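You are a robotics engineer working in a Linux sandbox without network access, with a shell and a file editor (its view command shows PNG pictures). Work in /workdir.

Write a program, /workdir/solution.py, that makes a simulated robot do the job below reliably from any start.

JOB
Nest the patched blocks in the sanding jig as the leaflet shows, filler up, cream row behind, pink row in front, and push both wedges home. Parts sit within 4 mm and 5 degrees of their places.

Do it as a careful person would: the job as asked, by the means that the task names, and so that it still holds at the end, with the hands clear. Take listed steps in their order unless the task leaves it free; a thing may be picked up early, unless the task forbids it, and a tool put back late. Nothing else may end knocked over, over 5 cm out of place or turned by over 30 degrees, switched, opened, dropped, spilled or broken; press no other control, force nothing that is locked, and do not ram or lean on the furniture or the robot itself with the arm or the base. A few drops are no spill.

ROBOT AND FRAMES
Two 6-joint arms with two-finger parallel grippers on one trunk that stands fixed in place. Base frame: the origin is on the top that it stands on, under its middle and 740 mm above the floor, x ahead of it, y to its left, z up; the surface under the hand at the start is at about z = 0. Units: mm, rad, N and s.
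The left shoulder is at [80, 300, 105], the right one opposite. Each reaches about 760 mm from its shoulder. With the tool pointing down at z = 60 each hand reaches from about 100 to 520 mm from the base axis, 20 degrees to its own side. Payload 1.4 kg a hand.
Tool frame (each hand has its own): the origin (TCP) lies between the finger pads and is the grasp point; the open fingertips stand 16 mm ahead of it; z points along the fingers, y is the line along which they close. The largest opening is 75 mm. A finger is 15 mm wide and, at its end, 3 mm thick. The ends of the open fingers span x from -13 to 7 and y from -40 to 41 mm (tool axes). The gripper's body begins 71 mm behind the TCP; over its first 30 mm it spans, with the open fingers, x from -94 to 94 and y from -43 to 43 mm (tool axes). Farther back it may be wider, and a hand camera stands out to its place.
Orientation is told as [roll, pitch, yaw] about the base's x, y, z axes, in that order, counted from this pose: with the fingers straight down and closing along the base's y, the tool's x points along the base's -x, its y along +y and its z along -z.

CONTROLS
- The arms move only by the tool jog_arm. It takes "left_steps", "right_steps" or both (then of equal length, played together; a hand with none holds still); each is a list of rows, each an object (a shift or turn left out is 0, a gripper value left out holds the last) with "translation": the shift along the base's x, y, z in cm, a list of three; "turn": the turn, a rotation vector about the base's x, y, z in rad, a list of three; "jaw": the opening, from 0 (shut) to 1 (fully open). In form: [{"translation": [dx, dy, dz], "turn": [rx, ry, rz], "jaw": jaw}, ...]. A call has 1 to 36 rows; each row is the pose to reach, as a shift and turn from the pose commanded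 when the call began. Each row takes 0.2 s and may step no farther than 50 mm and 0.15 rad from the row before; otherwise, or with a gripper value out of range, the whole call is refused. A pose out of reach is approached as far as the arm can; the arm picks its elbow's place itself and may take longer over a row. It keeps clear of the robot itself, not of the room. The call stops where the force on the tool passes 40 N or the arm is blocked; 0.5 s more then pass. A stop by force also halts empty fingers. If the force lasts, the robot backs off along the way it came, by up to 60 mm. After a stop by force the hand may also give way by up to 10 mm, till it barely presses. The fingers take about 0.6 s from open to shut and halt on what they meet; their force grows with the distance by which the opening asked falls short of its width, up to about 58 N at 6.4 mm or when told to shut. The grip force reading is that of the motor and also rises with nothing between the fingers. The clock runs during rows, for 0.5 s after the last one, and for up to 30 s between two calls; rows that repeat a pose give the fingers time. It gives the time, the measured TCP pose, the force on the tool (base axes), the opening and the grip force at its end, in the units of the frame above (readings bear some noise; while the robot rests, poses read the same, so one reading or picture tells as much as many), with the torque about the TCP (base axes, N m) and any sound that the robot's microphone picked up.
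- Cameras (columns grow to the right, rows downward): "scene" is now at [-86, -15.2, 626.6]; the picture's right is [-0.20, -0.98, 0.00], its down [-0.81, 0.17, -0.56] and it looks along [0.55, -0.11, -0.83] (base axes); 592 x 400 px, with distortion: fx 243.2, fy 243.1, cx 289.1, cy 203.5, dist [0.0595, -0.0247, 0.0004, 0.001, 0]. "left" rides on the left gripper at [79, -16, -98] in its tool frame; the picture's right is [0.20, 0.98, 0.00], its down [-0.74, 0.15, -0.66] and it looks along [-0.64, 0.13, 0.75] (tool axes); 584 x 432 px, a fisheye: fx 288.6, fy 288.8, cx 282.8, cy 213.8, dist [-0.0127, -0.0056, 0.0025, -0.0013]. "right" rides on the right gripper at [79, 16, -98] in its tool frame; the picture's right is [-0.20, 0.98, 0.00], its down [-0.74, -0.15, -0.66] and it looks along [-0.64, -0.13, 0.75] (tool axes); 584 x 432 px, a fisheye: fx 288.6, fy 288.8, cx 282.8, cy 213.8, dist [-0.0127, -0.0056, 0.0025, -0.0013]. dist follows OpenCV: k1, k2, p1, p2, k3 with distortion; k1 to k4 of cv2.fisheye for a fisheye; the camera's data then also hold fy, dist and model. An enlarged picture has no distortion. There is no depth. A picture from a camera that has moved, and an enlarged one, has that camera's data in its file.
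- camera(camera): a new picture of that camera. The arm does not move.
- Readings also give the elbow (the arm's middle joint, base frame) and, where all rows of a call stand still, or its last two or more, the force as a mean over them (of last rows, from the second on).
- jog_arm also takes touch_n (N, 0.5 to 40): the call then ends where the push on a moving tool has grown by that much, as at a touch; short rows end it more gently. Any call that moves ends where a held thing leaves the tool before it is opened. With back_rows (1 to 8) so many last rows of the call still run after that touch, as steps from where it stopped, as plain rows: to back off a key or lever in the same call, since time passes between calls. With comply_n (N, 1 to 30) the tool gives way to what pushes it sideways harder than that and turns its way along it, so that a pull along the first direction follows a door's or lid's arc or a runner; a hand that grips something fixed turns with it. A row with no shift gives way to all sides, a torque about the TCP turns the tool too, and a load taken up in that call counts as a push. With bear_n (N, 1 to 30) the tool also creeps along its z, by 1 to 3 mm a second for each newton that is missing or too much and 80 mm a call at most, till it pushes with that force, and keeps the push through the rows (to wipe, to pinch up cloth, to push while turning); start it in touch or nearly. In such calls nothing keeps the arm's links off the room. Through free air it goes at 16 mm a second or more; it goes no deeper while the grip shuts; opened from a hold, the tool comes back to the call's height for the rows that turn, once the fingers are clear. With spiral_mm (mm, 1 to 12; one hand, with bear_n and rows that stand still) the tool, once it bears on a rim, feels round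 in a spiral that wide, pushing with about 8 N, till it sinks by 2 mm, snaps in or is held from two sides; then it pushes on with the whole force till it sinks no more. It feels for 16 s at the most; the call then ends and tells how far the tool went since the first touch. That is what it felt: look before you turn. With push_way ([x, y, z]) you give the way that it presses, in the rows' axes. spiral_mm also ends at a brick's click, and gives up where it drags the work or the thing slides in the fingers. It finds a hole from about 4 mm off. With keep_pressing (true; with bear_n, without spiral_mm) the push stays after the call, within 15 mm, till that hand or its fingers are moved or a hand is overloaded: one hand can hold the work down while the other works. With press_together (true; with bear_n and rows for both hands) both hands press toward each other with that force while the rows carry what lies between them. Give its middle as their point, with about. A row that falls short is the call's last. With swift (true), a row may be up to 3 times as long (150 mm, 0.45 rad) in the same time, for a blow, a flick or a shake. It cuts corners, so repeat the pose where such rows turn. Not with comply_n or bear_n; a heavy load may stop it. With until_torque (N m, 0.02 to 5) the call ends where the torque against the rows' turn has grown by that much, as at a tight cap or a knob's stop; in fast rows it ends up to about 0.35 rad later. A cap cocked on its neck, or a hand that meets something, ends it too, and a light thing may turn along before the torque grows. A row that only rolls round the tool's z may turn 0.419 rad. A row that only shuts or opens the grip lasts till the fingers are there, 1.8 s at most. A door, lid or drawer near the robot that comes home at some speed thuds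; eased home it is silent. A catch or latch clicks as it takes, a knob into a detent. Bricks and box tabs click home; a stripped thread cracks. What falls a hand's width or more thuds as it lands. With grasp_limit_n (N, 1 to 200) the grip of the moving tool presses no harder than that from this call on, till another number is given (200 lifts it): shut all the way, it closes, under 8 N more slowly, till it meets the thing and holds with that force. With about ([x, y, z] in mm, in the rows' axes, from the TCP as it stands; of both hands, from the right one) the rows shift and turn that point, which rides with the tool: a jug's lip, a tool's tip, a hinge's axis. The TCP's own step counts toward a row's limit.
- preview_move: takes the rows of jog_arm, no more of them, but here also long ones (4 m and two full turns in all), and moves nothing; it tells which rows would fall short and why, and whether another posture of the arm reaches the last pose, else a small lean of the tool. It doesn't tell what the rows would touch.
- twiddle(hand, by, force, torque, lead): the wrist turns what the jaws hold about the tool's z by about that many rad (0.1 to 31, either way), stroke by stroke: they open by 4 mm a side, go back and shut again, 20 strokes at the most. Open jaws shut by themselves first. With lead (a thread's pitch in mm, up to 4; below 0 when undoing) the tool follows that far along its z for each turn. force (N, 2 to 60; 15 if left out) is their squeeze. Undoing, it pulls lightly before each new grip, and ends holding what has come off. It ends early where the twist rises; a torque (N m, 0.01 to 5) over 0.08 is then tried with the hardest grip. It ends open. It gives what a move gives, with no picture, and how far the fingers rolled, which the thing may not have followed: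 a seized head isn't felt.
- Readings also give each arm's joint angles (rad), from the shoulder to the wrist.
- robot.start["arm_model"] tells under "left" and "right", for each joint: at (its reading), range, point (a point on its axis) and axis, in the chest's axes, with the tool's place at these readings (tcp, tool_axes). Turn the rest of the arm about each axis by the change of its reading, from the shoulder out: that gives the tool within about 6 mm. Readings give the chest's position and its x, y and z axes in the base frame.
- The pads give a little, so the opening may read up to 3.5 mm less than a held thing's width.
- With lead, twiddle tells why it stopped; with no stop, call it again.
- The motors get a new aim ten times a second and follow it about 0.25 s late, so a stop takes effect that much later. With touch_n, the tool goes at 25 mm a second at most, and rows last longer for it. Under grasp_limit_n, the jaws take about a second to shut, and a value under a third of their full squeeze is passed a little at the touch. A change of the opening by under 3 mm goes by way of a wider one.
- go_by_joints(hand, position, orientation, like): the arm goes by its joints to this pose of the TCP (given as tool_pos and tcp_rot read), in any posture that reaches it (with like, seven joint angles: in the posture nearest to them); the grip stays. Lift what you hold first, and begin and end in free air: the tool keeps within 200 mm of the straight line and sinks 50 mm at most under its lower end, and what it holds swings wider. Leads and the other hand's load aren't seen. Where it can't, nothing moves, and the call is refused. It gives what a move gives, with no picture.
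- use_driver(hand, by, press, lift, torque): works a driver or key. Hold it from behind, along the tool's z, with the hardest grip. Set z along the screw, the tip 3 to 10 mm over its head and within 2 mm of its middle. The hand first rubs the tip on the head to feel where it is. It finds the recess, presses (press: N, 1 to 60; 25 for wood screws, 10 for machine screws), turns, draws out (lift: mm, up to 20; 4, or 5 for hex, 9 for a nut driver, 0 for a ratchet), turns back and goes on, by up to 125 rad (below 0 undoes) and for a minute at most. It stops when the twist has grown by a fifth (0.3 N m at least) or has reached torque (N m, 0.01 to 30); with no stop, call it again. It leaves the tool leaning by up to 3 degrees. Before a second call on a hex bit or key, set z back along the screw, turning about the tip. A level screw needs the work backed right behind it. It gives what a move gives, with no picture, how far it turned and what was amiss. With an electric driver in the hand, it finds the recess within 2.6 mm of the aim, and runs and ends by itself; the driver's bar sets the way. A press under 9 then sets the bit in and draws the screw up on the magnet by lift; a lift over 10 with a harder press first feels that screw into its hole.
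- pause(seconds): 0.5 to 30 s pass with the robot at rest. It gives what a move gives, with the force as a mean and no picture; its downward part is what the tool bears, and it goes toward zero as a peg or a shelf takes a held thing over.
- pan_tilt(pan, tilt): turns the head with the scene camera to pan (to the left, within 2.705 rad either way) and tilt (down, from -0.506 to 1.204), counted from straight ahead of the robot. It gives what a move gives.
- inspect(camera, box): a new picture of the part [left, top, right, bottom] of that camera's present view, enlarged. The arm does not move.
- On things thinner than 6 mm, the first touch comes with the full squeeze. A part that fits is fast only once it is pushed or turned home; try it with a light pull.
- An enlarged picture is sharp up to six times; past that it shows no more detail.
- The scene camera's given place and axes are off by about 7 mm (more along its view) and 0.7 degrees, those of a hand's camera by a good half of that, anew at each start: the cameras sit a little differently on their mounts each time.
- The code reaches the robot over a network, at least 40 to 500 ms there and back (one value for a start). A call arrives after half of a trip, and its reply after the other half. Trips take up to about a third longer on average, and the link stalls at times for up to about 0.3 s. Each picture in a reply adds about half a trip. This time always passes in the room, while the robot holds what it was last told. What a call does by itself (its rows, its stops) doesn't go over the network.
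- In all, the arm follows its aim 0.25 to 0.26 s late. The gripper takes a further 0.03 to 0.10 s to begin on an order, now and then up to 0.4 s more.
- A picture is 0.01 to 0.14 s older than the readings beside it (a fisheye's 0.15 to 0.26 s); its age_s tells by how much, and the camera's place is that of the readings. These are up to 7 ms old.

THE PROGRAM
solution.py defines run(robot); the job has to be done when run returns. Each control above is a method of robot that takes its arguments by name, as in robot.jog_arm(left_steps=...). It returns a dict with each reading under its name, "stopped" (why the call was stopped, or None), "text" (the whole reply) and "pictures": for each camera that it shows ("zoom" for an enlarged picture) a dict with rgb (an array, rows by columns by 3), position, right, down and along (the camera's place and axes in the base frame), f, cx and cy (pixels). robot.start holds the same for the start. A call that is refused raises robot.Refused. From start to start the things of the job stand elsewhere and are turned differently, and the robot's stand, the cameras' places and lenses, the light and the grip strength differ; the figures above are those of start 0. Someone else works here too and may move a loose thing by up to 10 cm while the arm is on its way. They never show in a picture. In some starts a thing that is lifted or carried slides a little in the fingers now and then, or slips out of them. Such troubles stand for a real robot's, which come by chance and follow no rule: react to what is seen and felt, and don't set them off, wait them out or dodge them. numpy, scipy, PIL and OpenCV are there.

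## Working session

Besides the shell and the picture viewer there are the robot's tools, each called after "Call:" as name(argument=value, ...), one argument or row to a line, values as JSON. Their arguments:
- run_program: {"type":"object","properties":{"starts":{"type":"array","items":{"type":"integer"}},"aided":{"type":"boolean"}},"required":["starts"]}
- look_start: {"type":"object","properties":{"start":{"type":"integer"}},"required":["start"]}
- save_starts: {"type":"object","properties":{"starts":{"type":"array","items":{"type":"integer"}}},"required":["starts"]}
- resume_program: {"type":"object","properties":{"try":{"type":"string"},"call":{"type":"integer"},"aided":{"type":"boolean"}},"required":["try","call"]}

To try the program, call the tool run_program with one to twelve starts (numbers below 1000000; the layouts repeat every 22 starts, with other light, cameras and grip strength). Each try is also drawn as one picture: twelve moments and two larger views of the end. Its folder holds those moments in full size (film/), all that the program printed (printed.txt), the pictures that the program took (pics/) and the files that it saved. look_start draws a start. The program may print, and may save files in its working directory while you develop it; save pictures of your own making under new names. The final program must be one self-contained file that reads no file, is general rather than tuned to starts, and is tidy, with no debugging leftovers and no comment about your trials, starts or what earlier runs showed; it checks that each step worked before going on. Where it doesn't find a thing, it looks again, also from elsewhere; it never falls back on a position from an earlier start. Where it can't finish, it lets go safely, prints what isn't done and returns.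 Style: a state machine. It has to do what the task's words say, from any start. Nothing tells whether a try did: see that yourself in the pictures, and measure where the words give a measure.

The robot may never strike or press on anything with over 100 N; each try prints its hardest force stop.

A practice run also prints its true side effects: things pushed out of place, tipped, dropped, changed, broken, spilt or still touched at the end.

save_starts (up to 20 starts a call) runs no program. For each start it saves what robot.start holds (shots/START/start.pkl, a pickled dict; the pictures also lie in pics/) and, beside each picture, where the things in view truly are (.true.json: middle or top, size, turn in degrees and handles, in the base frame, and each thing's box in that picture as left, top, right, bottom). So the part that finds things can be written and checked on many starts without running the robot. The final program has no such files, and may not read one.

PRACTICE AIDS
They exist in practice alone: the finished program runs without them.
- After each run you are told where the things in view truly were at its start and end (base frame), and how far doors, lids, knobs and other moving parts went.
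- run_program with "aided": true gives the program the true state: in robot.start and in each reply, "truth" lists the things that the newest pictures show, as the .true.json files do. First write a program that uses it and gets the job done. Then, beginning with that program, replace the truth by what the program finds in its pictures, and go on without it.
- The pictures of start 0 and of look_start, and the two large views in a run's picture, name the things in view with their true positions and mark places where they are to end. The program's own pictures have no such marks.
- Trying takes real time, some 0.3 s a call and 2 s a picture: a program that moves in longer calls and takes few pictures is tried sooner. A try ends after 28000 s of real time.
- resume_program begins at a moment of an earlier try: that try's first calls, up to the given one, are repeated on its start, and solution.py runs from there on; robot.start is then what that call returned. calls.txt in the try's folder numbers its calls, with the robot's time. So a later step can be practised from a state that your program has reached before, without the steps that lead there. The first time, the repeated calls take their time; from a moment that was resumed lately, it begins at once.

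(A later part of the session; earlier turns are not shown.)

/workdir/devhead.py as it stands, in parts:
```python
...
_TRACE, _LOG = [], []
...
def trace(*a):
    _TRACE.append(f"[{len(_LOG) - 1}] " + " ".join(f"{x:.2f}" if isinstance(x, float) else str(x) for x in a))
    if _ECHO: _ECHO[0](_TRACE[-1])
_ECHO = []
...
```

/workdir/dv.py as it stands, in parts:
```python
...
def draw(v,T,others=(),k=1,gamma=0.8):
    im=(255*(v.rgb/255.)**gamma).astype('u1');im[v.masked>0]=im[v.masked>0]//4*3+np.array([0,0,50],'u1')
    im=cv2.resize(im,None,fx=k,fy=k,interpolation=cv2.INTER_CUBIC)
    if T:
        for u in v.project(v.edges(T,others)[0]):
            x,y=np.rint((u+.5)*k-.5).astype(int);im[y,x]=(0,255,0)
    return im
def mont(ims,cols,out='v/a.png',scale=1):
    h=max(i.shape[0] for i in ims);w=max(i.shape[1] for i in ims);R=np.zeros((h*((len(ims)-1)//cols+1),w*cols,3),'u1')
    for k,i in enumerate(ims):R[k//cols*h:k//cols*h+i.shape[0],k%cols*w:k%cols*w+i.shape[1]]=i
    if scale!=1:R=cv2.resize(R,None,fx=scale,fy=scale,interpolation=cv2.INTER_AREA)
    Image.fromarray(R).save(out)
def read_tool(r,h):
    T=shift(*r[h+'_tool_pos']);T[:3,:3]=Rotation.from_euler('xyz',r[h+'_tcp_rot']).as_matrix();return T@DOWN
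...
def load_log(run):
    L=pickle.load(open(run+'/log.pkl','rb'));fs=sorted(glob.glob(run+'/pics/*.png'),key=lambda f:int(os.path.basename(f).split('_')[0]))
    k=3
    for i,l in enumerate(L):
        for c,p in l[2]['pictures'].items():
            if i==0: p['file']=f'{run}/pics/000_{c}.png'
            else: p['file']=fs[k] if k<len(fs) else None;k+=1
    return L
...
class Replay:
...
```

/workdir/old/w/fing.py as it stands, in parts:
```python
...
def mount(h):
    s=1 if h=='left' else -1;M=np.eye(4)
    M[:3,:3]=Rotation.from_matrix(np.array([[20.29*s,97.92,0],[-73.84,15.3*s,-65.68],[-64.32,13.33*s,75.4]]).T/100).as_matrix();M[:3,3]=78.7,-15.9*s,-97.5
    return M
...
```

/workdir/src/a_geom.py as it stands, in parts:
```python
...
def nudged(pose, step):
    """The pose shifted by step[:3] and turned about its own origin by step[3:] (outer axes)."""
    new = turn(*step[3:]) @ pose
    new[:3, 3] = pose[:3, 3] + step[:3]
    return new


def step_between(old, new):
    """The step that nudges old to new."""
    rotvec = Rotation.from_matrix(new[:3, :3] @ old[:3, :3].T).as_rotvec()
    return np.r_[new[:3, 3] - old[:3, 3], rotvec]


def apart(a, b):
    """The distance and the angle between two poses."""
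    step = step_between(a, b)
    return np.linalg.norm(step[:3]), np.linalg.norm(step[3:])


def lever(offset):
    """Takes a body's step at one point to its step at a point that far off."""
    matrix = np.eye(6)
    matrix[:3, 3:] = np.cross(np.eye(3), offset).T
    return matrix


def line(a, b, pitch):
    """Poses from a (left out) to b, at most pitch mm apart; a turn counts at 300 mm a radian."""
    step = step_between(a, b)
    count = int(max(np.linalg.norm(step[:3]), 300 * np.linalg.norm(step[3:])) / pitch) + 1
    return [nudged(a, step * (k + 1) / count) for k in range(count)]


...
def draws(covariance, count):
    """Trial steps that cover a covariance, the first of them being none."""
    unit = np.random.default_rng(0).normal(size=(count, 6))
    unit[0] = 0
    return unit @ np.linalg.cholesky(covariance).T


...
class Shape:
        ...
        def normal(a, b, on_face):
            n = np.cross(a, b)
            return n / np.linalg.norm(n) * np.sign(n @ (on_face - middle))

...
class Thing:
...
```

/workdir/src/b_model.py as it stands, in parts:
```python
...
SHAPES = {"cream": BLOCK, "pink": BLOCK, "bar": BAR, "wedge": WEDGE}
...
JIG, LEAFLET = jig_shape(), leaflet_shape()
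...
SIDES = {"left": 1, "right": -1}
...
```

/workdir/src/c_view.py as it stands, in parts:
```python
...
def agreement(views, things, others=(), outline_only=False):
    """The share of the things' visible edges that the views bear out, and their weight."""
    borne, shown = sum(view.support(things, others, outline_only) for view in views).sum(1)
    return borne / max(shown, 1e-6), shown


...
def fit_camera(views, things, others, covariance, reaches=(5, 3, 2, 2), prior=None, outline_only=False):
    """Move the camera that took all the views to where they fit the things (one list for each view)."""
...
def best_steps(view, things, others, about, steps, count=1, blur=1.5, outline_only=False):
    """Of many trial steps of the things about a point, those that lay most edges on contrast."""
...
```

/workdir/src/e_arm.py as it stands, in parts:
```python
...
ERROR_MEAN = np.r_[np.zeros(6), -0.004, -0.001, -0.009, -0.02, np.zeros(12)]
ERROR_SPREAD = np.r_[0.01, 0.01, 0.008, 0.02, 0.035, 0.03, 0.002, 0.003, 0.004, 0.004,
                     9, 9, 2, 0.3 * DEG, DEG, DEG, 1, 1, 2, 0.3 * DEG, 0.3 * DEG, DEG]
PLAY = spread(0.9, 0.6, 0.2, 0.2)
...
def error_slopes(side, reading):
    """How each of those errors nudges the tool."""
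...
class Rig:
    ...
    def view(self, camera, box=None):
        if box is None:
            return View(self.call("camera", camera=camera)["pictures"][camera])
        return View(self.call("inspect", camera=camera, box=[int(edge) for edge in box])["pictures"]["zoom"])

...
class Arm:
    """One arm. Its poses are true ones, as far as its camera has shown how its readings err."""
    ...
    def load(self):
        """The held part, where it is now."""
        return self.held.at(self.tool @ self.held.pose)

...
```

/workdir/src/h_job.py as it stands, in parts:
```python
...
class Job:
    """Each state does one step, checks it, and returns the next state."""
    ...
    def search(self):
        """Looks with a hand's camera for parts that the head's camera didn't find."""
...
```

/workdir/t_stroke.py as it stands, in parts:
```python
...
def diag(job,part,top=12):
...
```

```bash
cd /workdir && grep -n "mount\|locate" runs/016_start15/trace.txt | head -24 | cut -c1-200; echo; grep -h "mount" runs/016_start*/trace.txt | cut -c1-120
```

```text
4:[4] mount left 0.98 [-2.32  0.62  5.06 -0.41  0.05  0.25]
7:[8] mount right 0.99 [ 0.56 -0.84  6.74  0.11  0.14 -0.26]
33:[22] locate left 0.59 1041.92 [ -7.76 -10.34  -1.64   2.15   1.76  -2.48] exp [10.93 11.7   5.64] left [0.53 0.69 0.38 0.08 0.11 0.06]
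35:[24] locate left 0.58 836.69 [ 3.97  2.85 -0.58  1.61  0.83 -1.1 ] exp [2.03 1.64 1.07] left [0.61 0.52 0.35 0.08 0.13 0.09]
37:[26] locate left 0.52 1050.16 [ 0.42  3.    4.37  1.46 -1.55  0.2 ] exp [1.68 1.8  1.11] left [0.49 0.74 0.53 0.12 0.1  0.05]
41:[30] locate right 0.95 933.71 [-11.17   9.77   2.3    1.14   0.18  -0.47] exp [12.19 11.77  6.77] left [0.28 0.18 0.14 0.04 0.07 0.04]
49:[34] locate left 0.21 161.10 [-9.36 12.07  8.44  0.41  0.6   0.06] exp [4.32 2.94 2.32] left [1.66 1.22 1.44 0.59 0.27 0.28]
80:[48] locate left 0.20 158.32 [-9.15 12.85  7.06  0.35  0.9   0.06] exp [4.33 2.94 2.33] left [1.32 0.77 0.94 0.58 0.2  0.28]
111:[62] locate left 0.22 159.31 [-9.6  12.44  7.45  0.38  0.86  0.05] exp [4.34 2.93 2.33] left [1.4  0.84 1.06 0.58 0.22 0.28]
142:[76] locate left 0.24 205.30 [-19.09  13.41  -0.98   1.53   0.26   0.32] exp [4.26 2.86 2.68] left [1.79 1.47 1.13 0.59 0.46 0.2 ]
172:[89] locate left 0.32 200.69 [ 0.04  2.65  7.17  0.63 -0.76 -0.39] exp [2.91 2.88 2.43] left [1.48 1.47 1.62 0.34 0.33 0.28]
203:[103] locate left 0.26 170.29 [-11.29  15.05   7.82   1.65  -0.39  -0.36] exp [4.32 2.89 2.8 ] left [1.5  1.52 0.95 0.56 0.44 0.26]
233:[116] locate left 0.57 102.80 [ 6.77 11.94 16.08  1.45 -1.6  -0.07] exp [3.25 2.91 2.58] left [1.46 1.37 1.58 0.37 0.42 0.34]
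236:[118] locate left 0.62 108.73 [ 0.88  4.1   1.64  0.22 -0.2   0.16] exp [1.36 1.3  1.04] left [1.2  1.23 1.39 0.35 0.38 0.31]
267:[134] locate left 0.50 348.11 [-4.28  9.5   1.59  0.34 -1.21 -0.12] exp [1.7  1.75 1.39] left [0.42 0.82 0.69 0.25 0.13 0.09]
270:[136] locate left 0.67 301.90 [-2.21  3.69  3.85 -0.26 -1.28 -0.23] exp [1.15 1.2  0.83] left [0.43 0.45 0.34 0.2  0.17 0.07]
300:[151] locate left 0.56 417.74 [-4.75 -0.12  2.09 -0.27 -0.67 -0.08] exp [1.08 1.08 0.79] left [0.49 0.54 0.4  0.23 0.18 0.05]
303:[153] locate left 0.57 409.05 [-5.22 -0.06 -0.17 -0.68 -0.93 -0.17] exp [1.06 1.03 0.73] left [0.4  0.52 0.34 0.22 0.15 0.05]
333:[168] locate left 0.37 497.49 [ 0.05  2.56  4.66  0.14 -2.21 -0.12] exp [1.19 1.02 0.77] left [0.39 0.65 0.52 0.24 0.1  0.13]
345:[175] locate left 0.36 510.79 [ 5.22  8.92  5.85  0.91 -1.28  0.42] exp [1.36 1.43 1.02] left [0.6  0.68 0.92 0.21 0.16 0.1 ]
352:[180] locate left 0.34 485.73 [ 4.96  8.91  5.74  1.15 -0.94  0.32] exp [1.35 1.44 1.02] left [0.65 0.74 0.88 0.23 0.15 0.14]
358:[182] locate left 0.87 87.90 [-3.01 -2.73 -0.91 -0.06  0.04 -0.29] exp [1.1  1.04 0.8 ] left [0.7  0.74 0.84 0.32 0.31 0.21]
390:[197] locate left 0.64 40.90 [-0.55  0.25 -0.78  0.01  0.09 -0.02] exp [1.1  1.21 0.87] left [1.5  1.78 1.31 0.33 0.4  0.36]
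422:[212] locate left 0.34 40.10 [-0.91  0.41  0.91  0.08  0.27 -0.06] exp [1.03 1.   0.77] left [1.48 1.25 0.97 0.34 0.27 0.28]

[4] mount left 0.99 [-2.25  3.25  6.21  0.14 -0.06 -0.06]
[8] mount right 0.98 [-0.96  3.92 -1.7   0.12 -0.1  -0.2 ]
[4] mount left 1.00 [ 1.33 -0.67  4.47  0.1   0.09 -0.24]
[8] mount right 1.00 [ 2.64  3.99 -2.87 -0.05 -0.02 -0.37]
[4] mount left 0.99 [ 4.94 -4.41 -5.49 -0.16 -0.03  0.29]
[8] mount right 0.99 [-0.57 -0.64 -2.54  0.09 -0.21 -0.19]
[4] mount left 1.00 [ 4.74 -0.42 -3.12  0.13 -0.05 -0.17]
[8] mount right 0.97 [-2.57  1.75  3.12  0.05  0.01  0.07]
[4] mount left 0.98 [-2.32  0.62  5.06 -0.41  0.05  0.25]
[8] mount right 0.99 [ 0.56 -0.84  6.74  0.11  0.14 -0.26]
[4] mount left 0.98 [-1.41 -0.33 -5.92 -0.41  0.02  0.03]
[8] mount right 1.00 [ 4.55 -2.75 -2.92  0.26 -0.    0.21]
[4] mount left 0.99 [ 0.02 -4.53 -3.01 -0.4   0.09  0.2 ]
[8] mount right 0.99 [-0.41 -0.23  1.57 -0.05 -0.1   0.14]
[4] mount left 1.00 [-7.76  1.12  7.18 -0.22  0.1  -0.22]
[8] mount right 1.00 [ 3.79 -3.35 -0.45 -0.07  0.04 -0.23]
[4] mount left 1.00 [ 2.21 -3.43  0.14  0.27  0.06 -0.22]
[8] mount right 0.96 [ 3.95  3.74 -2.19 -0.02 -0.02 -0.02]
[4] mount left 1.00 [ 1.97 -0.38  2.62 -0.27  0.1   0.34]
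[8] mount right 0.96 [ 2.52 -1.16 -9.05  0.03  0.08 -0.11]
[4] mount left 0.97 [ 1.47 -2.8  -5.36  0.1   0.11  0.12]
[8] mount right 1.00 [-7.64  2.07  2.41 -0.06 -0.26 -0.24]
[4] mount left 0.99 [ 1.92 -0.03 -2.09 -0.03  0.01  0.11]
[8] mount right 1.00 [-4.06 -1.48  2.51  0.15  0.11 -0.12]
```

```bash
cd /workdir && cat > t_stop.py <<'E'
from dv import *
import re
seen=set()
for run in sorted(glob.glob('runs/016*')):
  L=pickle.load(open(run+'/log.pkl','rb'))
  for i,l in enumerate(L):
    r=l[2]
    if 'text' not in r: continue
    tail=[x for x in r['text'].split('\n') if not re.match(r'(t:|left_|right_|left joints|right joints|chest|head pan)',x)]
    for x in tail:
        key=re.sub(r'[-\d.]+','#',x)
        if key not in seen: seen.add(key);print(run,i,l[0],'|',x[:500])
E
python3 t_stop.py
```

```text
runs/016_start1 2 camera | taken
runs/016_start1 12 inspect | 3.70 times; it has an f, cx and cy of its own
runs/016_start11 48 jog_arm | stopped in row 3 (left hand): the force on the tool changed by as much as was asked; the commanded pose now lies on the row's line, as far along as the tool got
runs/016_start15 244 jog_arm | left hand out of reach, approached as far as the arm can: row 2 (row 2: the arm is stretched; short by 4.0 mm and 0.017 rad)
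runs/016_start16 416 jog_arm | stopped in row 9 (right hand): the force on the tool changed by as much as was asked; the commanded pose now lies on the row's line, as far along as the tool got
runs/016_start16 633 jog_arm | stopped in row 15 (left hand): the held thing left the tool; the commanded pose is now the measured one
runs/016_start16 663 jog_arm | left hand out of reach, approached as far as the arm can: row 3 (row 3: the arm would meet the robot's body; short by 3.0 mm and 0.0 rad)
runs/016_start3 469 jog_arm | stopped in row 8 (right hand): the held thing left the tool; the commanded pose is now the measured one
```

```bash
cd /workdir && grep "send left" runs/016_start12/trace.txt | sed -n 1,75p | cut -c1-190 | sed 's/the force on the tool changed by as much as was asked; the c/STOP/'
```

```text
[1] send left 3 30 {} None [ 0.2  -0.7  -0.2   0.   -0.11 -0.11] [0.2, 0.5, -0.1] 29.80
[3] send left 3 75.00 {} None [ 0.2  -0.3  -0.2   0.   -0.11  0.  ] [0.4, -0.4, 0.3] 74.40
[9] send left 35 50 {} None [ 0.26 -0.11  1.53  0.06 -0.1  -0.02] [0.6, 0.8, 0.4] 50.60
[19] send left 28 75.00 {} None [-0.46 -0.2   0.25  0.08  0.11  0.02] [1.9, -1.3, 0.3] 74.40
[21] send left 10 75.00 {} None [-0.1   0.75  0.52  0.14 -0.07 -0.07] [1.3, -0.5, 0.2] 74.40
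[23] send left 16 75.00 {} None [-0.38  0.41  0.52  0.14  0.45  0.27] [1.1, -1.9, 0.7] 74.40
[25] send left 34 50 {} None [ 0.11 -0.55  0.5   0.   -0.09 -0.46] [2.1, -2.9, 0.1] 50.70
[33] send left 36 50 {} None [ 0.    0.42 -0.36  0.31 -0.12  0.41] [0.0, -0.7, 0.3] 50.70
[34] send left 4 50 {} None [ 0.25  0.95  1.5   0.07 -0.26  0.44] [0.3, -0.1, -0.2] 50.70
[36] send left 5 36 {} None [ 0.59  0.58  1.4  -0.14  0.16  0.15] [-0.3, 0.9, 1.0] 35.30
[37] send left 5 None {'touch_n': 12.0} None [ 0.53  0.25  0.92 -0.14  0.16  0.03] [0.5, 0.1, 1.1] 35.30
[38] send left 3 0 {'grasp_limit_n': 40.0} None [ 0.63  0.35  0.52 -0.02  0.26  0.13] [0.0, 0.6, -0.5] 19.60
[39] send left 9 None {} None [ 0.64  0.32 -2.82  0.06  0.37  0.11] [0.4, -0.1, -1.1] 19.60
[41] send left 11 None {} None [-0.71  0.06 -0.22  0.02 -0.    0.08] [2.2, -0.9, -0.2] 19.60
[45] send left 3 None {} None [ 0.91 -0.72  0.24 -0.39 -0.19 -0.16] [1.1, -0.8, 0.6] 19.60
[46] send left 11 None {'touch_n': 12.0} stopped in row 11 (left hand): the force on the tool changed [-1.03 -0.29  5.52  0.15 -0.27  0.03] [-1.1, 1.0, -0.2] 19.60
[50] send left 3 None {'touch_n': 12.0} None [-1.49  2.75 -0.98  0.42  0.15  0.22] [-2.7, 0.3, -1.9] 19.60
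[51] send left 3 None {'touch_n': 12.0} None [-1.89  3.46  5.27  0.2  -0.03  0.13] [3.1, -2.2, 9.1] 19.60
[55] send left 4 None {'touch_n': 12.0} None [-1.83  2.58 -1.48  0.5  -0.22  0.17] [2.1, -0.7, -0.1] 19.60
[56] send left 3 None {'touch_n': 12.0} stopped in row 3 (left hand): the force on the tool changed  [-2.43  3.58  7.07  0.41 -0.51  0.22] [-2.3, 2.1, -0.9] 19.60
[60] send left 3 None {'touch_n': 12.0} None [-2.92  4.26 -0.23  0.53 -0.57 -0.06] [-3.4, 1.6, -1.7] 19.60
[61] send left 3 None {'touch_n': 12.0} stopped in row 3 (left hand): the force on the tool changed  [-2.72  4.77  6.03  0.37 -0.69 -0.04] [0.7, -1.0, 2.2] 19.60
[65] send left 6 None {} None [-2.8   3.87 -3.53  0.12 -0.16  0.14] [0.0, -0.4, -1.4] 19.60
[69] send left 2 None {} None [-2.95  3.79  0.42 -0.12 -0.59  0.13] [-3.1, 1.7, -1.1] 19.60
[70] send left 11 None {'touch_n': 12.0} stopped in row 11 (left hand): the force on the tool changed [-2.9   1.37  5.21 -0.07 -0.98 -0.  ] [-1.8, 1.4, -0.7] 19.60
[74] send left 4 None {'touch_n': 12.0} None [-3.43  4.63  1.69  0.32 -1.01  0.17] [-4.3, 2.3, -1.5] 19.60
[75] send left 3 None {'touch_n': 12.0} stopped in row 3 (left hand): the force on the tool changed  [-3.33  4.54  6.07  0.32 -1.01  0.17] [-1.7, 0.1, 0.4] 19.60
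[79] send left 4 None {'touch_n': 12.0} None [-3.73  5.04 -0.07  0.61 -1.25  0.54] [-3.6, 1.4, -1.4] 19.60
[80] send left 3 None {'touch_n': 12.0} stopped in row 3 (left hand): the force on the tool changed  [-4.83  5.45  7.06  0.82 -1.07  0.51] [-3.2, 2.8, -0.8] 19.60
[84] send left 6 None {} None [-4.29  4.57 -3.34  0.43 -0.42  0.2 ] [0.7, -0.5, -2.3] 19.60
[88] send left 3 None {} None [-4.27  4.16 -0.59  0.31 -1.04  0.48] [-2.3, 2.3, -2.4] 19.60
[89] send left 11 None {'touch_n': 12.0} stopped in row 11 (left hand): the force on the tool changed [-4.13  1.94  5.39  0.36 -1.54  0.62] [-2.9, 1.6, -0.9] 19.60
[93] send left 7 None {} None [-3.98  4.08 -1.06  0.49 -1.26  0.49] [-0.7, 0.0, -1.2] 19.60
[97] send left 3 None {} None [-4.71  3.95  2.07  0.48 -1.77  0.77] [-3.6, 1.7, -1.7] 19.60
[98] send left 11 None {'touch_n': 12.0} None [-3.79  1.92  4.27  0.26 -1.67  0.87] [2.4, -3.6, 6.8] 19.60
[102] send left 7 None {} None [-4.47  3.79 -1.45  0.48 -1.03  0.4 ] [2.4, -1.3, -0.6] 19.60
[106] send left 3 None {} None [-3.77  3.82  0.89  0.57 -1.7   0.76] [-2.7, 1.1, -2.9] 19.60
[107] send left 11 None {'touch_n': 12.0} None [-3.15  2.47  4.58  0.31 -1.87  0.74] [3.1, -3.5, 4.7] 19.60
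[111] send left 7 None {} None [-3.27  3.71 -1.55  0.58 -1.03  0.47] [0.9, 0.4, -2.3] 19.60
[112] send left 7 None {} None [-4.46  3.81  1.01  0.31 -1.27  0.34] [-2.5, 2.1, -1.9] 19.60
[113] send left 24 None {} None [-5.11  3.67  0.86  1.74  0.03  0.47] [-3.2, -2.4, -1.6] 19.60
[115] send left 6 None {} None [-5.29  4.57  0.03  1.83  0.39  0.8 ] [2.5, 1.7, -0.2] 19.60
[116] send left 3 None {'touch_n': 12.0} None [-4.32  3.84  0.63  1.74 -0.01  0.78] [2.0, 3.2, 0.4] 19.60
[117] send left 3 33 {} None [-3.09  3.42  1.13  1.74 -0.01  1.07] [0.9, 0.1, -0.1] 33.30
[118] send left 5 None {} None [-2.52  3.81  1.91  1.61 -0.63  0.32] [-1.8, -1.5, -0.7] 33.30
[120] send left 9 50 {} None [-5.49  3.63 -0.4   1.54  0.28  1.14] [3.1, 3.0, 0.7] 50.30
[122] send left 2 None {} None [-4.76  3.11 -0.07  1.45  0.13  1.09] [-0.7, -0.7, -0.8] 50.30
[124] send left 2 None {} None [-4.93  3.49 -0.12  1.43  0.14  0.9 ] [-0.7, 0.4, -0.4] 50.30
[126] send left 2 None {} None [-5.01  3.48 -0.23  1.44  0.12  1.04] [0.3, -0.5, -0.7] 50.30
[127] send left 3 56.30 {} None [-3.94  3.74 -0.13  1.41  0.07  1.32] [3.1, 1.8, 0.6] 56.40
[128] send left 7 None {} None [-2.28  4.1   2.41  1.46 -0.47  0.5 ] [-3.2, -3.3, -1.0] 56.40
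[129] send left 27 50 {} None [-4.59  4.84  0.67 -1.46  0.64  0.27] [-1.7, 1.9, 0.0] 50.60
[137] send left 36 50 {} None [-4.73  4.86  2.1   0.79 -1.37  1.1 ] [0.9, 0.5, 1.5] 50.60
[138] send left 3 50 {} None [-3.76  5.03  1.98  0.79 -1.37  1.21] [-0.1, 0.7, 0.5] 50.60
[140] send left 2 None {} None [-4.42  5.56  1.14  0.81 -1.45  1.26] [1.4, -0.9, 0.4] 50.60
[142] send left 2 None {} None [-4.12  5.68  0.71  0.79 -1.41  1.3 ] [1.6, -0.6, 0.4] 50.60
[144] send left 2 None {} None [-4.06  5.83  0.71  0.78 -1.4   1.28] [1.2, -0.9, 0.5] 50.60
[145] send left 3 56.60 {} None [-3.74  4.63  0.41  0.79 -1.51  1.1 ] [1.3, -1.2, 0.5] 56.40
[146] send left 7 None {} None [-4.11  3.8   0.38  0.57 -1.34  0.61] [0.6, 0.7, -2.2] 56.40
[147] send left 35 50 {} None [-3.54  4.89  1.48 -1.31  0.98  0.07] [0.7, -1.7, -2.4] 50.20
[155] send left 31 50 {} None [-3.73  3.74  2.02  1.77 -0.06  0.71] [-3.2, -3.5, -1.6] 50.20
[157] send left 2 None {} None [-3.95  3.82  1.65  1.64 -0.17  0.55] [-1.8, -1.8, -0.4] 50.20
[159] send left 2 None {} None [-4.12  4.36  1.63  1.66 -0.15  0.69] [-1.9, -1.6, -0.4] 50.20
[161] send left 2 None {} None [-4.74  4.13  0.04  1.56  0.02  0.66] [2.2, 0.9, 0.2] 50.20
[162] send left 3 56.20 {} None [-4.31  3.41 -0.96  1.51 -0.08  0.95] [4.5, 1.8, 0.3] 56.40
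[163] send left 7 None {} None [-2.01  4.39 -0.21  1.4  -0.25  0.32] [2.3, 1.3, -0.1] 56.40
[164] send left 28 50 {} None [-3.87  3.93  0.46 -1.45  0.48  0.23] [-2.8, 2.5, 0.5] 50.10
[172] send left 36 50 {} None [-4.62  4.83  2.84  0.47 -1.87  0.65] [0.0, 0.0, 0.9] 50.10
[173] send left 2 50 {} None [-4.4   5.35  2.13  0.58 -1.87  0.65] [-0.3, 0.3, 1.4] 50.10
[175] send left 2 None {} None [-4.38  5.28  1.85  0.56 -1.78  0.63] [0.3, 0.0, 0.6] 50.10
[177] send left 2 None {} None [-4.03  5.68  1.82  0.57 -1.81  0.67] [0.3, -0.2, 0.8] 50.10
[179] send left 2 None {} None [-4.19  5.78  1.84  0.58 -1.8   0.66] [1.0, -1.4, 0.4] 50.10
[180] send left 3 56.10 {} None [-3.34  4.37  1.34  0.58 -1.8   0.54] [1.2, -0.9, 0.7] 56.60
[181] send left 7 None {} None [-3.93  3.78  0.68  0.22 -1.48  0.11] [0.4, 0.3, -1.6] 56.60
[182] send left 35 50 {} None [-3.38  4.09  1.62 -1.36  0.88  0.39] [2.0, -2.7, -0.9] 50.50
```

```bash
cd /workdir && cat > t_aim.py <<'E'
from dv import *
import re
def run(L,h,mode):
    aim=read_tool(L[0][2],h);out=[];stops=[]
    for i,l in enumerate(L):
        if l[0]!='jog_arm' or h+'_steps' not in l[1] or 'text' not in l[2]: continue
        r=l[2];rd=read_tool(r,h)
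        rows=[nudged(aim,np.r_[np.array(s['translation'])*10,s['turn']]) for s in l[1][h+'_steps']]
        if 'out of reach' in r['text']: aim=rd;stops.append((i,'reach'));continue
        if r['stopped']:
            k=int(re.search(r'row (\d+)',r['stopped']).group(1))
            a,b=([aim]+rows)[k-1:k+1];still=apart(a,b)[0]<0.01
            stops.append((i,'m' if 'measured' in r['stopped'] else 's' if still else 'r'))
            if mode=='old':
                way=[p for a,b in zip([aim]+rows,rows) for p in line(a,b,1)]
                aim=min(way,key=lambda p:np.dot(apart(p,rd),[1,100]))
            elif 'measured' in r['stopped'] or still and mode in('meas','measall'): aim=rd
            elif mode=='measall': aim=rd
            else:
                P=[aim]+rows
                while k>1 and apart(P[k-1],P[k])[0]<0.01:k-=1
                a,b=P[k-1:k+1];d=b[:3,3]-a[:3,3];t=(rd[:3,3]-a[:3,3])@d/max(d@d,1e-9)
                if mode=='clip': t=np.clip(t,0,1)
                aim=nudged(b,np.r_[d*(t-1),0,0,0]) if mode!='line' else nudged(a,step_between(a,b)*t)
                if mode=='rot': aim[:3,:3]=rd[:3,:3]
        else:
            aim=rows[-1]
            if len(rows)>8 and 'touch_n' not in l[1]:
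                s=step_between(aim,rd);out.append((i,len(stops),np.r_[s[:3],aim[:3,:3].T@s[3:]]*U))
    return out,stops
if __name__=='__main__':
  for R in sorted(glob.glob('runs/01[56]*')):
    L=pickle.load(open(R+'/log.pkl','rb'))
    for h in SIDES:
        o,st=run(L,h,'old')
        if not st: continue
        print(R,h,''.join(s[1][0] if s[1]!='reach' else 'X' for s in st))
        for mode in('old','meas','measall','line','rot'):
            o,st=run(L,h,mode);z=[x[2] for x in o if x[1]==len(st)]
            if len(z)>3: print('   ',mode.ljust(8),len(z),np.mean(z,0))
E
python3 t_aim.py
```

```text
runs/015_start10 right XXX
    old      18 [-1.56  1.21 -1.01  0.3  -0.14 -0.18]
    meas     18 [-1.56  1.21 -1.01  0.3  -0.14 -0.18]
    measall  18 [-1.56  1.21 -1.01  0.3  -0.14 -0.18]
    line     18 [-1.56  1.21 -1.01  0.3  -0.14 -0.18]
    rot      18 [-1.56  1.21 -1.01  0.3  -0.14 -0.18]
runs/015_start19 left s
    old      5 [-0.39  0.89 -0.26 -0.05  0.14 -0.17]
    meas     5 [ 0.69  0.08 -0.17  0.01 -0.22 -0.21]
    measall  5 [ 0.69  0.08 -0.17  0.01 -0.22 -0.21]
    line     5 [-0.39  0.89 -0.17 -0.05  0.14 -0.17]
    rot      5 [-0.39  0.89 -0.17  0.01 -0.22 -0.21]
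runs/015_start2 left mm
    old      27 [-1.63  0.17 -0.06 -0.7  -0.11 -0.2 ]
    meas     27 [-0.23 -0.3   0.07 -0.02  0.    0.06]
    measall  27 [-0.23 -0.3   0.07 -0.02  0.    0.06]
    line     27 [-0.23 -0.3   0.07 -0.02  0.    0.06]
    rot      27 [-0.23 -0.3   0.07 -0.02  0.    0.06]
runs/015_start5 right ss
    old      60 [-0.41  2.12 -1.47  0.41  1.38 -0.05]
    meas     60 [-0.03  0.11 -1.35  0.12 -0.37 -0.08]
    measall  60 [-0.03  0.11 -1.35  0.12 -0.37 -0.08]
    line     60 [ 0.3   3.2  -1.33  0.39  1.29 -0.02]
    rot      60 [ 0.3   3.2  -1.33  0.12 -0.37 -0.08]
runs/016_start11 left sssssssssssssssrsr
runs/016_start12 left ssssssssrssrsrrrsrr
runs/016_start15 left X
runs/016_start16 left mXXX
    old      9 [-0.44  0.04 -0.91  0.03 -0.21  0.29]
    meas     9 [-0.44  0.04 -0.91  0.03 -0.21  0.29]
    measall  9 [-0.44  0.04 -0.91  0.03 -0.21  0.29]
    line     9 [-0.44  0.04 -0.91  0.03 -0.21  0.29]
    rot      9 [-0.44  0.04 -0.91  0.03 -0.21  0.29]
runs/016_start16 right rr
    old      15 [-0.54 -1.32  2.37 -0.05  0.06 -0.04]
    meas     15 [-0.51 -0.67 -0.76 -0.05  0.06 -0.04]
    measall  15 [-1.11 -0.79 -0.76 -1.06  0.38 -0.07]
    line     15 [-0.51 -0.67 -0.76 -0.05  0.06 -0.04]
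    rot      15 [-0.51 -0.67 -0.76 -1.06  0.38 -0.07]
runs/016_start3 left ssr
    old      22 [-1.99 -2.64  1.11 -0.12  0.28 -0.23]
    meas     22 [ 1.07 -0.36  0.8   0.14 -0.05  0.08]
    measall  22 [ 0.95 -0.37  0.8   0.42  0.11  0.07]
    line     22 [-1.99 -2.64  0.84 -0.12  0.28 -0.23]
    rot      22 [-1.99 -2.64  0.84  0.42  0.11  0.07]
runs/016_start3 right m
    old      10 [ 0.04  1.21  0.25 -0.25  0.49 -0.42]
    meas     10 [-0.4   0.61  0.43 -0.   -0.07 -0.02]
    measall  10 [-0.4   0.61  0.43 -0.   -0.07 -0.02]
    line     10 [-0.4   0.61  0.43 -0.   -0.07 -0.02]
    rot      10 [-0.4   0.61  0.43 -0.   -0.07 -0.02]
runs/016_start4 right srrrsr
    old      33 [ 0.2  -1.27 -1.12 -0.64 -0.16  0.48]
    meas     33 [ 0.4  -0.16 -0.98 -0.02 -0.04  0.02]
    measall  33 [ 0.81  0.38 -0.97 -0.01  0.25 -0.06]
    line     33 [-6.59 -0.78 -1.   -0.65 -0.17  0.48]
    rot      33 [-6.59 -0.78 -1.   -0.01  0.25 -0.06]
runs/016_start5 right sssm
runs/016_start9 left msssXrrrrrsrrrrrsrrrrrr
```

```bash
cd /workdir && cat t_show.py; sed -n 8,50p runs/016_start15/trace.txt | cut -c1-170
```

```text
"""t_show.py run call,call,... [scale] -> v/a.png"""
from dv import *
L=load_log('runs/'+sys.argv[1]);ims=[]
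for k in sys.argv[2].split(','):
    for c,p in L[int(k)][2]['pictures'].items():
        im=(255*(np.array(Image.open(p['file']).convert('RGB'))/255.)**0.8).astype('u1');cv2.putText(im,k,(5,20),0,0.6,(255,255,0),2);ims.append(im)
mont(ims,int(sys.argv[3]) if len(sys.argv)>3 else 2)
[8] STATE survey
[9] send left 35 50 {} None [-0.74 -1.51  0.93 -0.03  0.14 -0.21] [-0.9, -0.5, 0.7] 49.80
[10] send right 35 50 {} None [-0.04  0.21  0.23  0.05 -0.23  0.13] [-0.1, -0.3, 0.6] 49.80
[12] jig [515.27  65.52 -44.89] 0.99 [-14.16   7.73  16.04  -0.43   0.    -0.23]
[12] leaflet [141.18 -13.72   3.92] [np.float64(0.61), np.float64(0.95), np.float64(0.94), np.float64(0.78), np.float64(0.74)]
[20] part bar [-270.8   -36.26   93.55] 0.00 1.00 814.04
[20] part bar [-374.71  -15.99   78.01] 0.00 1.00 289.45
[20] part wedge [ 117.75 -298.09  116.86] 0.00 1.00 304.70
[20] part wedge [ 53.83 296.1  -66.18] 0.00 0.99 234.58
[20] part cream [-316.9  -297.69  101.69] 0.00 0.98 441.36
[20] part pink [   5.55 -260.19 -106.76] 0.00 0.99 322.06
[20] part pink [-219.91 -421.84  -67.23] 0.00 0.99 292.42
[20] part cream [  11.33 -383.59 -111.29] 0.00 0.99 241.42
[20] part cream [-132.57 -283.9   -79.52] 0.00 0.99 236.95
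[20] part pink [-37.04 414.65 -87.96] 0.00 0.98 210.99
[20] part pink [-235.1  -310.52 -105.91] 0.00 0.96 223.66
[20] part cream [-62.98 265.72  98.74] 0.00 0.96 220.48
[20] part pink [-135.33  311.97   94.7 ] 0.00 0.95 218.80
[20] part cream [-147.49  428.88 -107.37] 0.00 1.00 163.23
[20] part pink [-247.3   373.9   118.18] 0.00 0.97 138.36
[20] part cream [-309.39  239.93   80.62] 0.00 0.97 77.72
[20] redness [-0.07 -0.06 -0.06 -0.06 -0.05 -0.04  0.08  0.09  0.1   0.1   0.1   0.11]
[20] redness [-0.07 -0.06 -0.06 -0.06 -0.05 -0.04  0.08  0.09  0.1   0.1   0.1   0.11]
[20] STATE train
[21] send left 27 75.00 {} None [-1.02  0.65  0.15 -0.11  0.32 -0.02] [2.8, -0.5, 1.0] 75.00
[22] locate left 0.59 1041.92 [ -7.76 -10.34  -1.64   2.15   1.76  -2.48] exp [10.93 11.7   5.64] left [0.53 0.69 0.38 0.08 0.11 0.06]
[23] send left 11 75.00 {} None [-0.11  0.23  0.77 -0.01  0.22 -0.19] [-2.0, 1.8, -1.6] 75.00
[24] locate left 0.58 836.69 [ 3.97  2.85 -0.58  1.61  0.83 -1.1 ] exp [2.03 1.64 1.07] left [0.61 0.52 0.35 0.08 0.13 0.09]
[25] send left 16 75.00 {} None [ 0.06  0.92 -0.49  0.07  0.21  0.24] [1.3, -0.4, 0.6] 75.00
[26] locate left 0.52 1050.16 [ 0.42  3.    4.37  1.46 -1.55  0.2 ] exp [1.68 1.8  1.11] left [0.49 0.74 0.53 0.12 0.1  0.05]
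[27] send left 32 50 {} None [ 0.9  -0.65 -0.87 -0.21 -0.32 -0.32] [-0.9, 2.3, 0.4] 50.00
[28] send right 36 75.00 {} None [-2.17 -0.63 -0.02  0.06  0.1   0.17] [-1.0, -2.3, -0.6] 75.00
[29] send right 7 75.00 {} None [-1.75 -0.69  0.42  0.07  0.17 -0.12] [-3.8, -2.2, -0.9] 75.00
[30] locate right 0.95 933.71 [-11.17   9.77   2.3    1.14   0.18  -0.47] exp [12.19 11.77  6.77] left [0.28 0.18 0.14 0.04 0.07 0.04]
[30] STATE search
[30] STATE choose
[30] PLAN None approach left pink [-247.3   373.9   118.18] [-420.  175.    0.] 51.80 [  0.35 575.52  30.49   0.93   0.    -0.79] [  0.61 335.31  30.49  -1.4   -0.    -0.
[30] STATE approach
[31] send right 36 50 {} None [ 0.66  0.43 -1.33  0.08 -0.33 -0.09] [1.0, 0.4, -0.9] 50.10
[32] send right 7 50 {} None [-0.72 -1.18  0.19  0.02 -0.1  -0.16] [2.8, 0.8, -1.3] 50.10
[33] send left 29 51.80 {} None [-1.07 -1.6   1.43 -0.1   0.04 -0.22] [-2.5, -0.8, -0.3] 51.30
[34] locate left 0.21 161.10 [-9.36 12.07  8.44  0.41  0.6   0.06] exp [4.32 2.94 2.32] left [1.66 1.22 1.44 0.59 0.27 0.28]
[34] track pink [-248.02  372.76  119.97] [-1.31 -0.29  1.79] 0.29 117.97
```

```bash
cd /workdir && cat > t_loc.py <<'E'
"""t_loc.py RUN stop calls: overlays of the hand views after locate"""
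from dv import *
import e_arm
devhead._ECHO.clear()
run='runs/'+sys.argv[1];calls=[int(k) for k in sys.argv[2].split(',')];ims=[]
old=Arm.locate
def loc(self,view,things,others):
    r=old(self,view,things,others);k=len(devhead._LOG)-1
    if k in calls:
        print(devhead._TRACE[-1],view.focal,view.centre,view.dist);ims.append(draw(view,things,others,2 if len(calls)==1 else 1))
    return r
Arm.locate=loc
R=Replay(run,max(calls))
try: Job(R).run()
except End: pass
mont(ims,2 if len(ims)>1 else 1)
E
python3 t_loc.py 016_start15 22
```

```text
[22] locate left 0.59 1041.92 [ -7.76 -10.34  -1.64   2.15   1.76  -2.48] exp [10.93 11.7   5.64] left [0.53 0.69 0.38 0.08 0.11 0.06] [288.6 288.8] [282.8 213.8] [-0.01 -0.01  0.   -0.  ]
```

View /workdir/v/a.png

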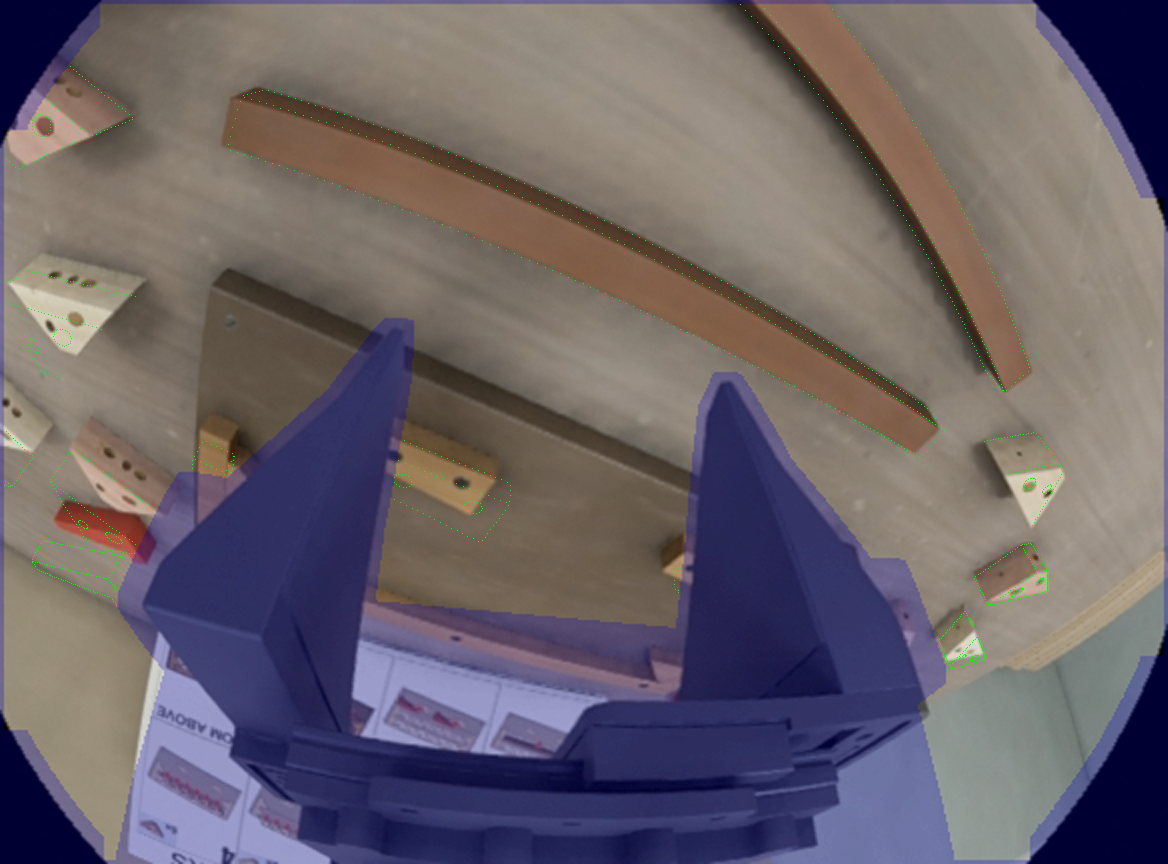

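```bash
cd /workdir && cat > t_sh.py <<'E'
import glob,re,numpy as np
for R in sorted(glob.glob('runs/01[56]*')):
    T=open(R+'/trace.txt').read()
    for h in('left','right'):
        a=np.array([[float(x) for x in m] for m in re.findall(r'\[(\d+)\] locate '+h+r' ([\d.]+) ([\d.]+)',T)])
        if len(a): print(R[5:],h,len(a),'first',a[:3,1],'pct',np.percentile(a[:,1],[0,5,25,50]).round(2),'low',[(int(x[0]),float(x[1]),int(x[2])) for x in a if x[1]<0.72][:6])
E
python3 t_sh.py
```

```text
015_start0 left 37 first [0.98 0.97 0.97] pct [0.85 0.85 0.94 0.96] low []
015_start0 right 48 first [0.96 0.94 0.96] pct [0.84 0.86 0.94 0.95] low []
015_start10 left 22 first [0.97 0.99 0.94] pct [0.   0.78 0.91 0.93] low [(195, 0.0, 0)]
015_start10 right 74 first [0.96 0.96 0.97] pct [0.   0.89 0.93 0.95] low [(380, 0.0, 0)]
015_start15 left 91 first [0.64 0.96 0.96] pct [0.   0.86 0.94 0.96] low [(22, 0.64, 1078), (168, 0.0, 0), (170, 0.0, 0)]
015_start15 right 18 first [0.96 0.88 0.93] pct [0.88 0.88 0.9  0.92] low []
015_start19 left 26 first [0.95 0.92 0.93] pct [0.8  0.85 0.91 0.92] low []
015_start19 right 94 first [0.95 0.95 0.95] pct [0.   0.64 0.89 0.92] low [(52, 0.63, 381), (56, 0.64, 389), (61, 0.62, 364), (199, 0.0, 0), (229, 0.66, 6), (455, 0.0, 0)]
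015_start2 left 76 first [0.96 0.96 0.93] pct [0.   0.85 0.9  0.92] low [(264, 0.0, 0), (282, 0.0, 0)]
015_start2 right 17 first [0.97 0.89 0.89] pct [0.88 0.88 0.89 0.9 ] low []
015_start5 left 87 first [0.95 0.95 0.95] pct [0.   0.   0.44 0.9 ] low [(331, 0.0, 0), (338, 0.0, 0), (365, 0.0, 0), (372, 0.0, 0), (399, 0.0, 0), (406, 0.0, 0)]
015_start5 right 97 first [0.98 0.97 0.97] pct [0.   0.   0.81 0.95] low [(324, 0.0, 0), (326, 0.0, 0), (358, 0.0, 0), (360, 0.0, 0), (392, 0.0, 0), (394, 0.0, 0)]
015_start7 left 6 first [0.96 0.98 0.91] pct [0.86 0.86 0.87 0.9 ] low []
015_start7 right 82 first [0.97 0.97 0.98] pct [0.   0.91 0.95 0.96] low [(255, 0.0, 0)]
016_start1 left 36 first [0.97 0.97 0.95] pct [0.   0.84 0.91 0.94] low [(263, 0.0, 0)]
016_start1 right 55 first [0.97 0.94 0.96] pct [0.   0.87 0.92 0.95] low [(394, 0.0, 0)]
016_start11 left 105 first [0.97 0.97 0.98] pct [0.95 0.97 0.98 0.98] low []
016_start12 left 55 first [0.84 0.97 0.96] pct [0.83 0.86 0.92 0.95] low []
016_start12 right 8 first [0.79 0.98 0.79] pct [0.79 0.79 0.91 0.96] low []
016_start13 left 21 first [0.71 0.97 0.99] pct [0.71 0.89 0.92 0.95] low [(22, 0.71, 1291)]
016_start13 right 63 first [0.97 0.96 0.97] pct [0.   0.88 0.93 0.95] low [(360, 0.0, 0)]
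016_start15 left 26 first [0.59 0.58 0.52] pct [0.19 0.2  0.32 0.4 ] low [(22, 0.59, 1041), (24, 0.58, 836), (26, 0.52, 1050), (34, 0.21, 161), (48, 0.2, 158), (62, 0.22, 159)]
016_start15 right 1 first [0.95] pct [0.95 0.95 0.95 0.95] low []
016_start16 left 88 first [0.96 0.92 0.96] pct [0.8  0.87 0.93 0.96] low []
016_start16 right 25 first [0.94 1.   0.93] pct [0.87 0.89 0.91 0.93] low []
016_start3 left 87 first [0.95 0.97 0.96] pct [0.84 0.86 0.91 0.95] low []
016_start3 right 42 first [0.97 0.99 0.97] pct [0.79 0.89 0.93 0.96] low []
016_start4 left 7 first [0.78 0.9  0.84] pct [0.78 0.8  0.84 0.86] low []
016_start4 right 90 first [0.97 0.96 0.97] pct [0.   0.91 0.93 0.96] low [(374, 0.0, 0)]
016_start5 left 10 first [0.95 0.95 0.95] pct [0.88 0.88 0.92 0.94] low []
016_start5 right 68 first [0.98 0.96 0.98] pct [0.37 0.88 0.95 0.97] low [(252, 0.37, 154)]
016_start6 left 23 first [0.97 0.97 0.97] pct [0.   0.86 0.94 0.95] low [(202, 0.0, 0)]
016_start6 right 36 first [0.97 0.95 0.96] pct [0.86 0.88 0.95 0.96] low []
016_start8 left 45 first [0.88 0.97 0.98] pct [0.88 0.91 0.94 0.96] low []
016_start8 right 14 first [0.56 0.94 0.93] pct [0.56 0.79 0.93 0.94] low [(30, 0.56, 796)]
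016_start9 left 62 first [0.98 0.98 0.98] pct [0.86 0.92 0.95 0.96] low []
016_start9 right 4 first [0.99 0.99 0.97] pct [0.   0.15 0.73 0.98] low [(156, 0.0, 0)]
```

```bash
cd /workdir && cat > t_locdump.py <<'E'
from dv import *
import copy
devhead._ECHO.clear()
cases=[];old=Arm.locate
def loc(self,view,things,others):
    cases.append(dict(run=run,name=self.name,view=copy.deepcopy(view),things=[(t.kind,t.pose.copy()) for t in things],reading=self.reading.copy(),mount=self.mount.copy(),leaf=job.scene.leaflet and job.scene.leaflet.pose))
    return old(self,view,things,others)
Arm.locate=loc
for run in sorted(glob.glob('runs/016*'))[int(sys.argv[1])::2]:
    job=Job(Replay(run,36))
    try: job.run()
    except End: pass
pickle.dump(cases,open(f'loc{sys.argv[1]}.pkl','wb'));print(len(cases))
E
(python3 t_locdump.py 0 & python3 t_locdump.py 1; wait) 2>&1 | tail
```

```text
approach: the pink block is not where it was
39
33
```

```bash
cd /workdir && cat > t_locb.py <<'E'
from dv import *
devhead._ECHO.clear()
C=pickle.load(open('loc0.pkl','rb'))+pickle.load(open('loc1.pkl','rb'))
SH=dict(SHAPES,jig=JIG)
def v_old(view,things,others,prior,cov):
    view.pose=prior;fits=[]
    for step in best_steps(view,things,others,prior[:3,3],draws(3*cov,4000),3,blur=2):
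        view.pose=nudged(prior,-step);fit_camera([view],[things],others,2*cov,(8,5,3,2,2),prior)
        fits.append((agreement([view],things,others)[0],view.pose))
        if fits[-1][0]>0.7:break
    return max(fits,key=lambda f:f[0])
def mk(rounds,reaches=(8,5,3,2,2),n=3):
  def v(view,things,others,prior,cov):
    fits=[(0,prior)]
    for scale,blur,count in rounds:
        view.pose=base=max(fits,key=lambda f:f[0])[1]
        for step in best_steps(view,things,others,base[:3,3],draws(scale*cov,count),n,blur=blur):
            view.pose=nudged(base,-step);fit_camera([view],[things],others,2*cov,reaches,prior)
            fits.append((agreement([view],things,others)[0],view.pose))
            if fits[-1][0]>0.87:return fits[-1]
    return max(fits,key=lambda f:f[0])
  return v
def v_c2f(view,things,others,prior,cov):
    fits=[];view.pose=prior
    for step in best_steps(view,things,others,prior[:3,3],draws(2*cov,8000),6,blur=4):
        view.pose=nudged(prior,-step)
        for scale,blur in((0.3,3),(0.05,2)):
            view.pose=nudged(view.pose,-best_steps(view,things,others,view.pose[:3,3],draws(scale*cov,3000),1,blur=blur)[0])
        fit_camera([view],[things],others,2*cov,(8,5,3,2,2),prior)
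        fits.append((agreement([view],things,others)[0],view.pose))
        if fits[-1][0]>0.87:break
    return max(fits,key=lambda f:f[0])
V=dict(old=v_old,r2=mk([(3,2,4000),(0.5,2,4000)]),r3=mk([(2,3,6000),(0.5,2,6000),(1.5,2,6000)]),r3w=mk([(2,3,6000),(0.5,2,6000),(1.5,2,6000)],(16,11,8,5,3,2,2)),c2f=v_c2f)
if __name__=='__main__':
  rng=np.random.default_rng(1);res={k:[] for k in V};tm={k:0 for k in V}
  for c in C[int(sys.argv[1])::2]:
    things=[Thing(k,SH[k],p) for k,p in c['things']];others=things+([Thing('leaflet',LEAFLET,c['leaf'])] if c['leaf'] is not None else [])
    side=SIDES[c['name']];S=error_slopes(side,c['reading']);view=c['view']
    for rep in range(2):
        e=ERROR_MEAN+(rng.normal(size=22)*ERROR_SPREAD*0.8 if rep else 0)
        tool=nudged(c['reading'],S@e);prior=tool@c['mount'];J=lever(prior[:3,3]-tool[:3,3]);cov=J@(S@np.diag(ERROR_SPREAD**2)@S.T+PLAY)@J.T
        for k,f in V.items():
            t=time.process_time();res[k].append(f(view,things,others,prior,cov)[0]);tm[k]+=time.process_time()-t
  best=np.max(list(res.values()),0)
  for k in V: print(k,'bad',int((np.array(res[k])<best-0.04).sum()),'of',len(best),'time %.2f'%(tm[k]/len(best)))
  print(np.sort(best)[:8])
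E
(python3 t_locb.py 0 & python3 t_locb.py 1; wait) 2>&1 | tail -14
```

```text
old bad 8 of 72 time 0.30
r2 bad 2 of 72 time 0.33
r3 bad 0 of 72 time 0.36
r3w bad 0 of 72 time 0.37
c2f bad 0 of 72 time 0.47
[0.95 0.95 0.95 0.95 0.95 0.95 0.95 0.95]
old bad 19 of 72 time 0.33
r2 bad 3 of 72 time 0.40
r3 bad 2 of 72 time 0.37
r3w bad 3 of 72 time 0.41
c2f bad 0 of 72 time 0.48
[0.35 0.93 0.93 0.95 0.95 0.95 0.95 0.95]
```

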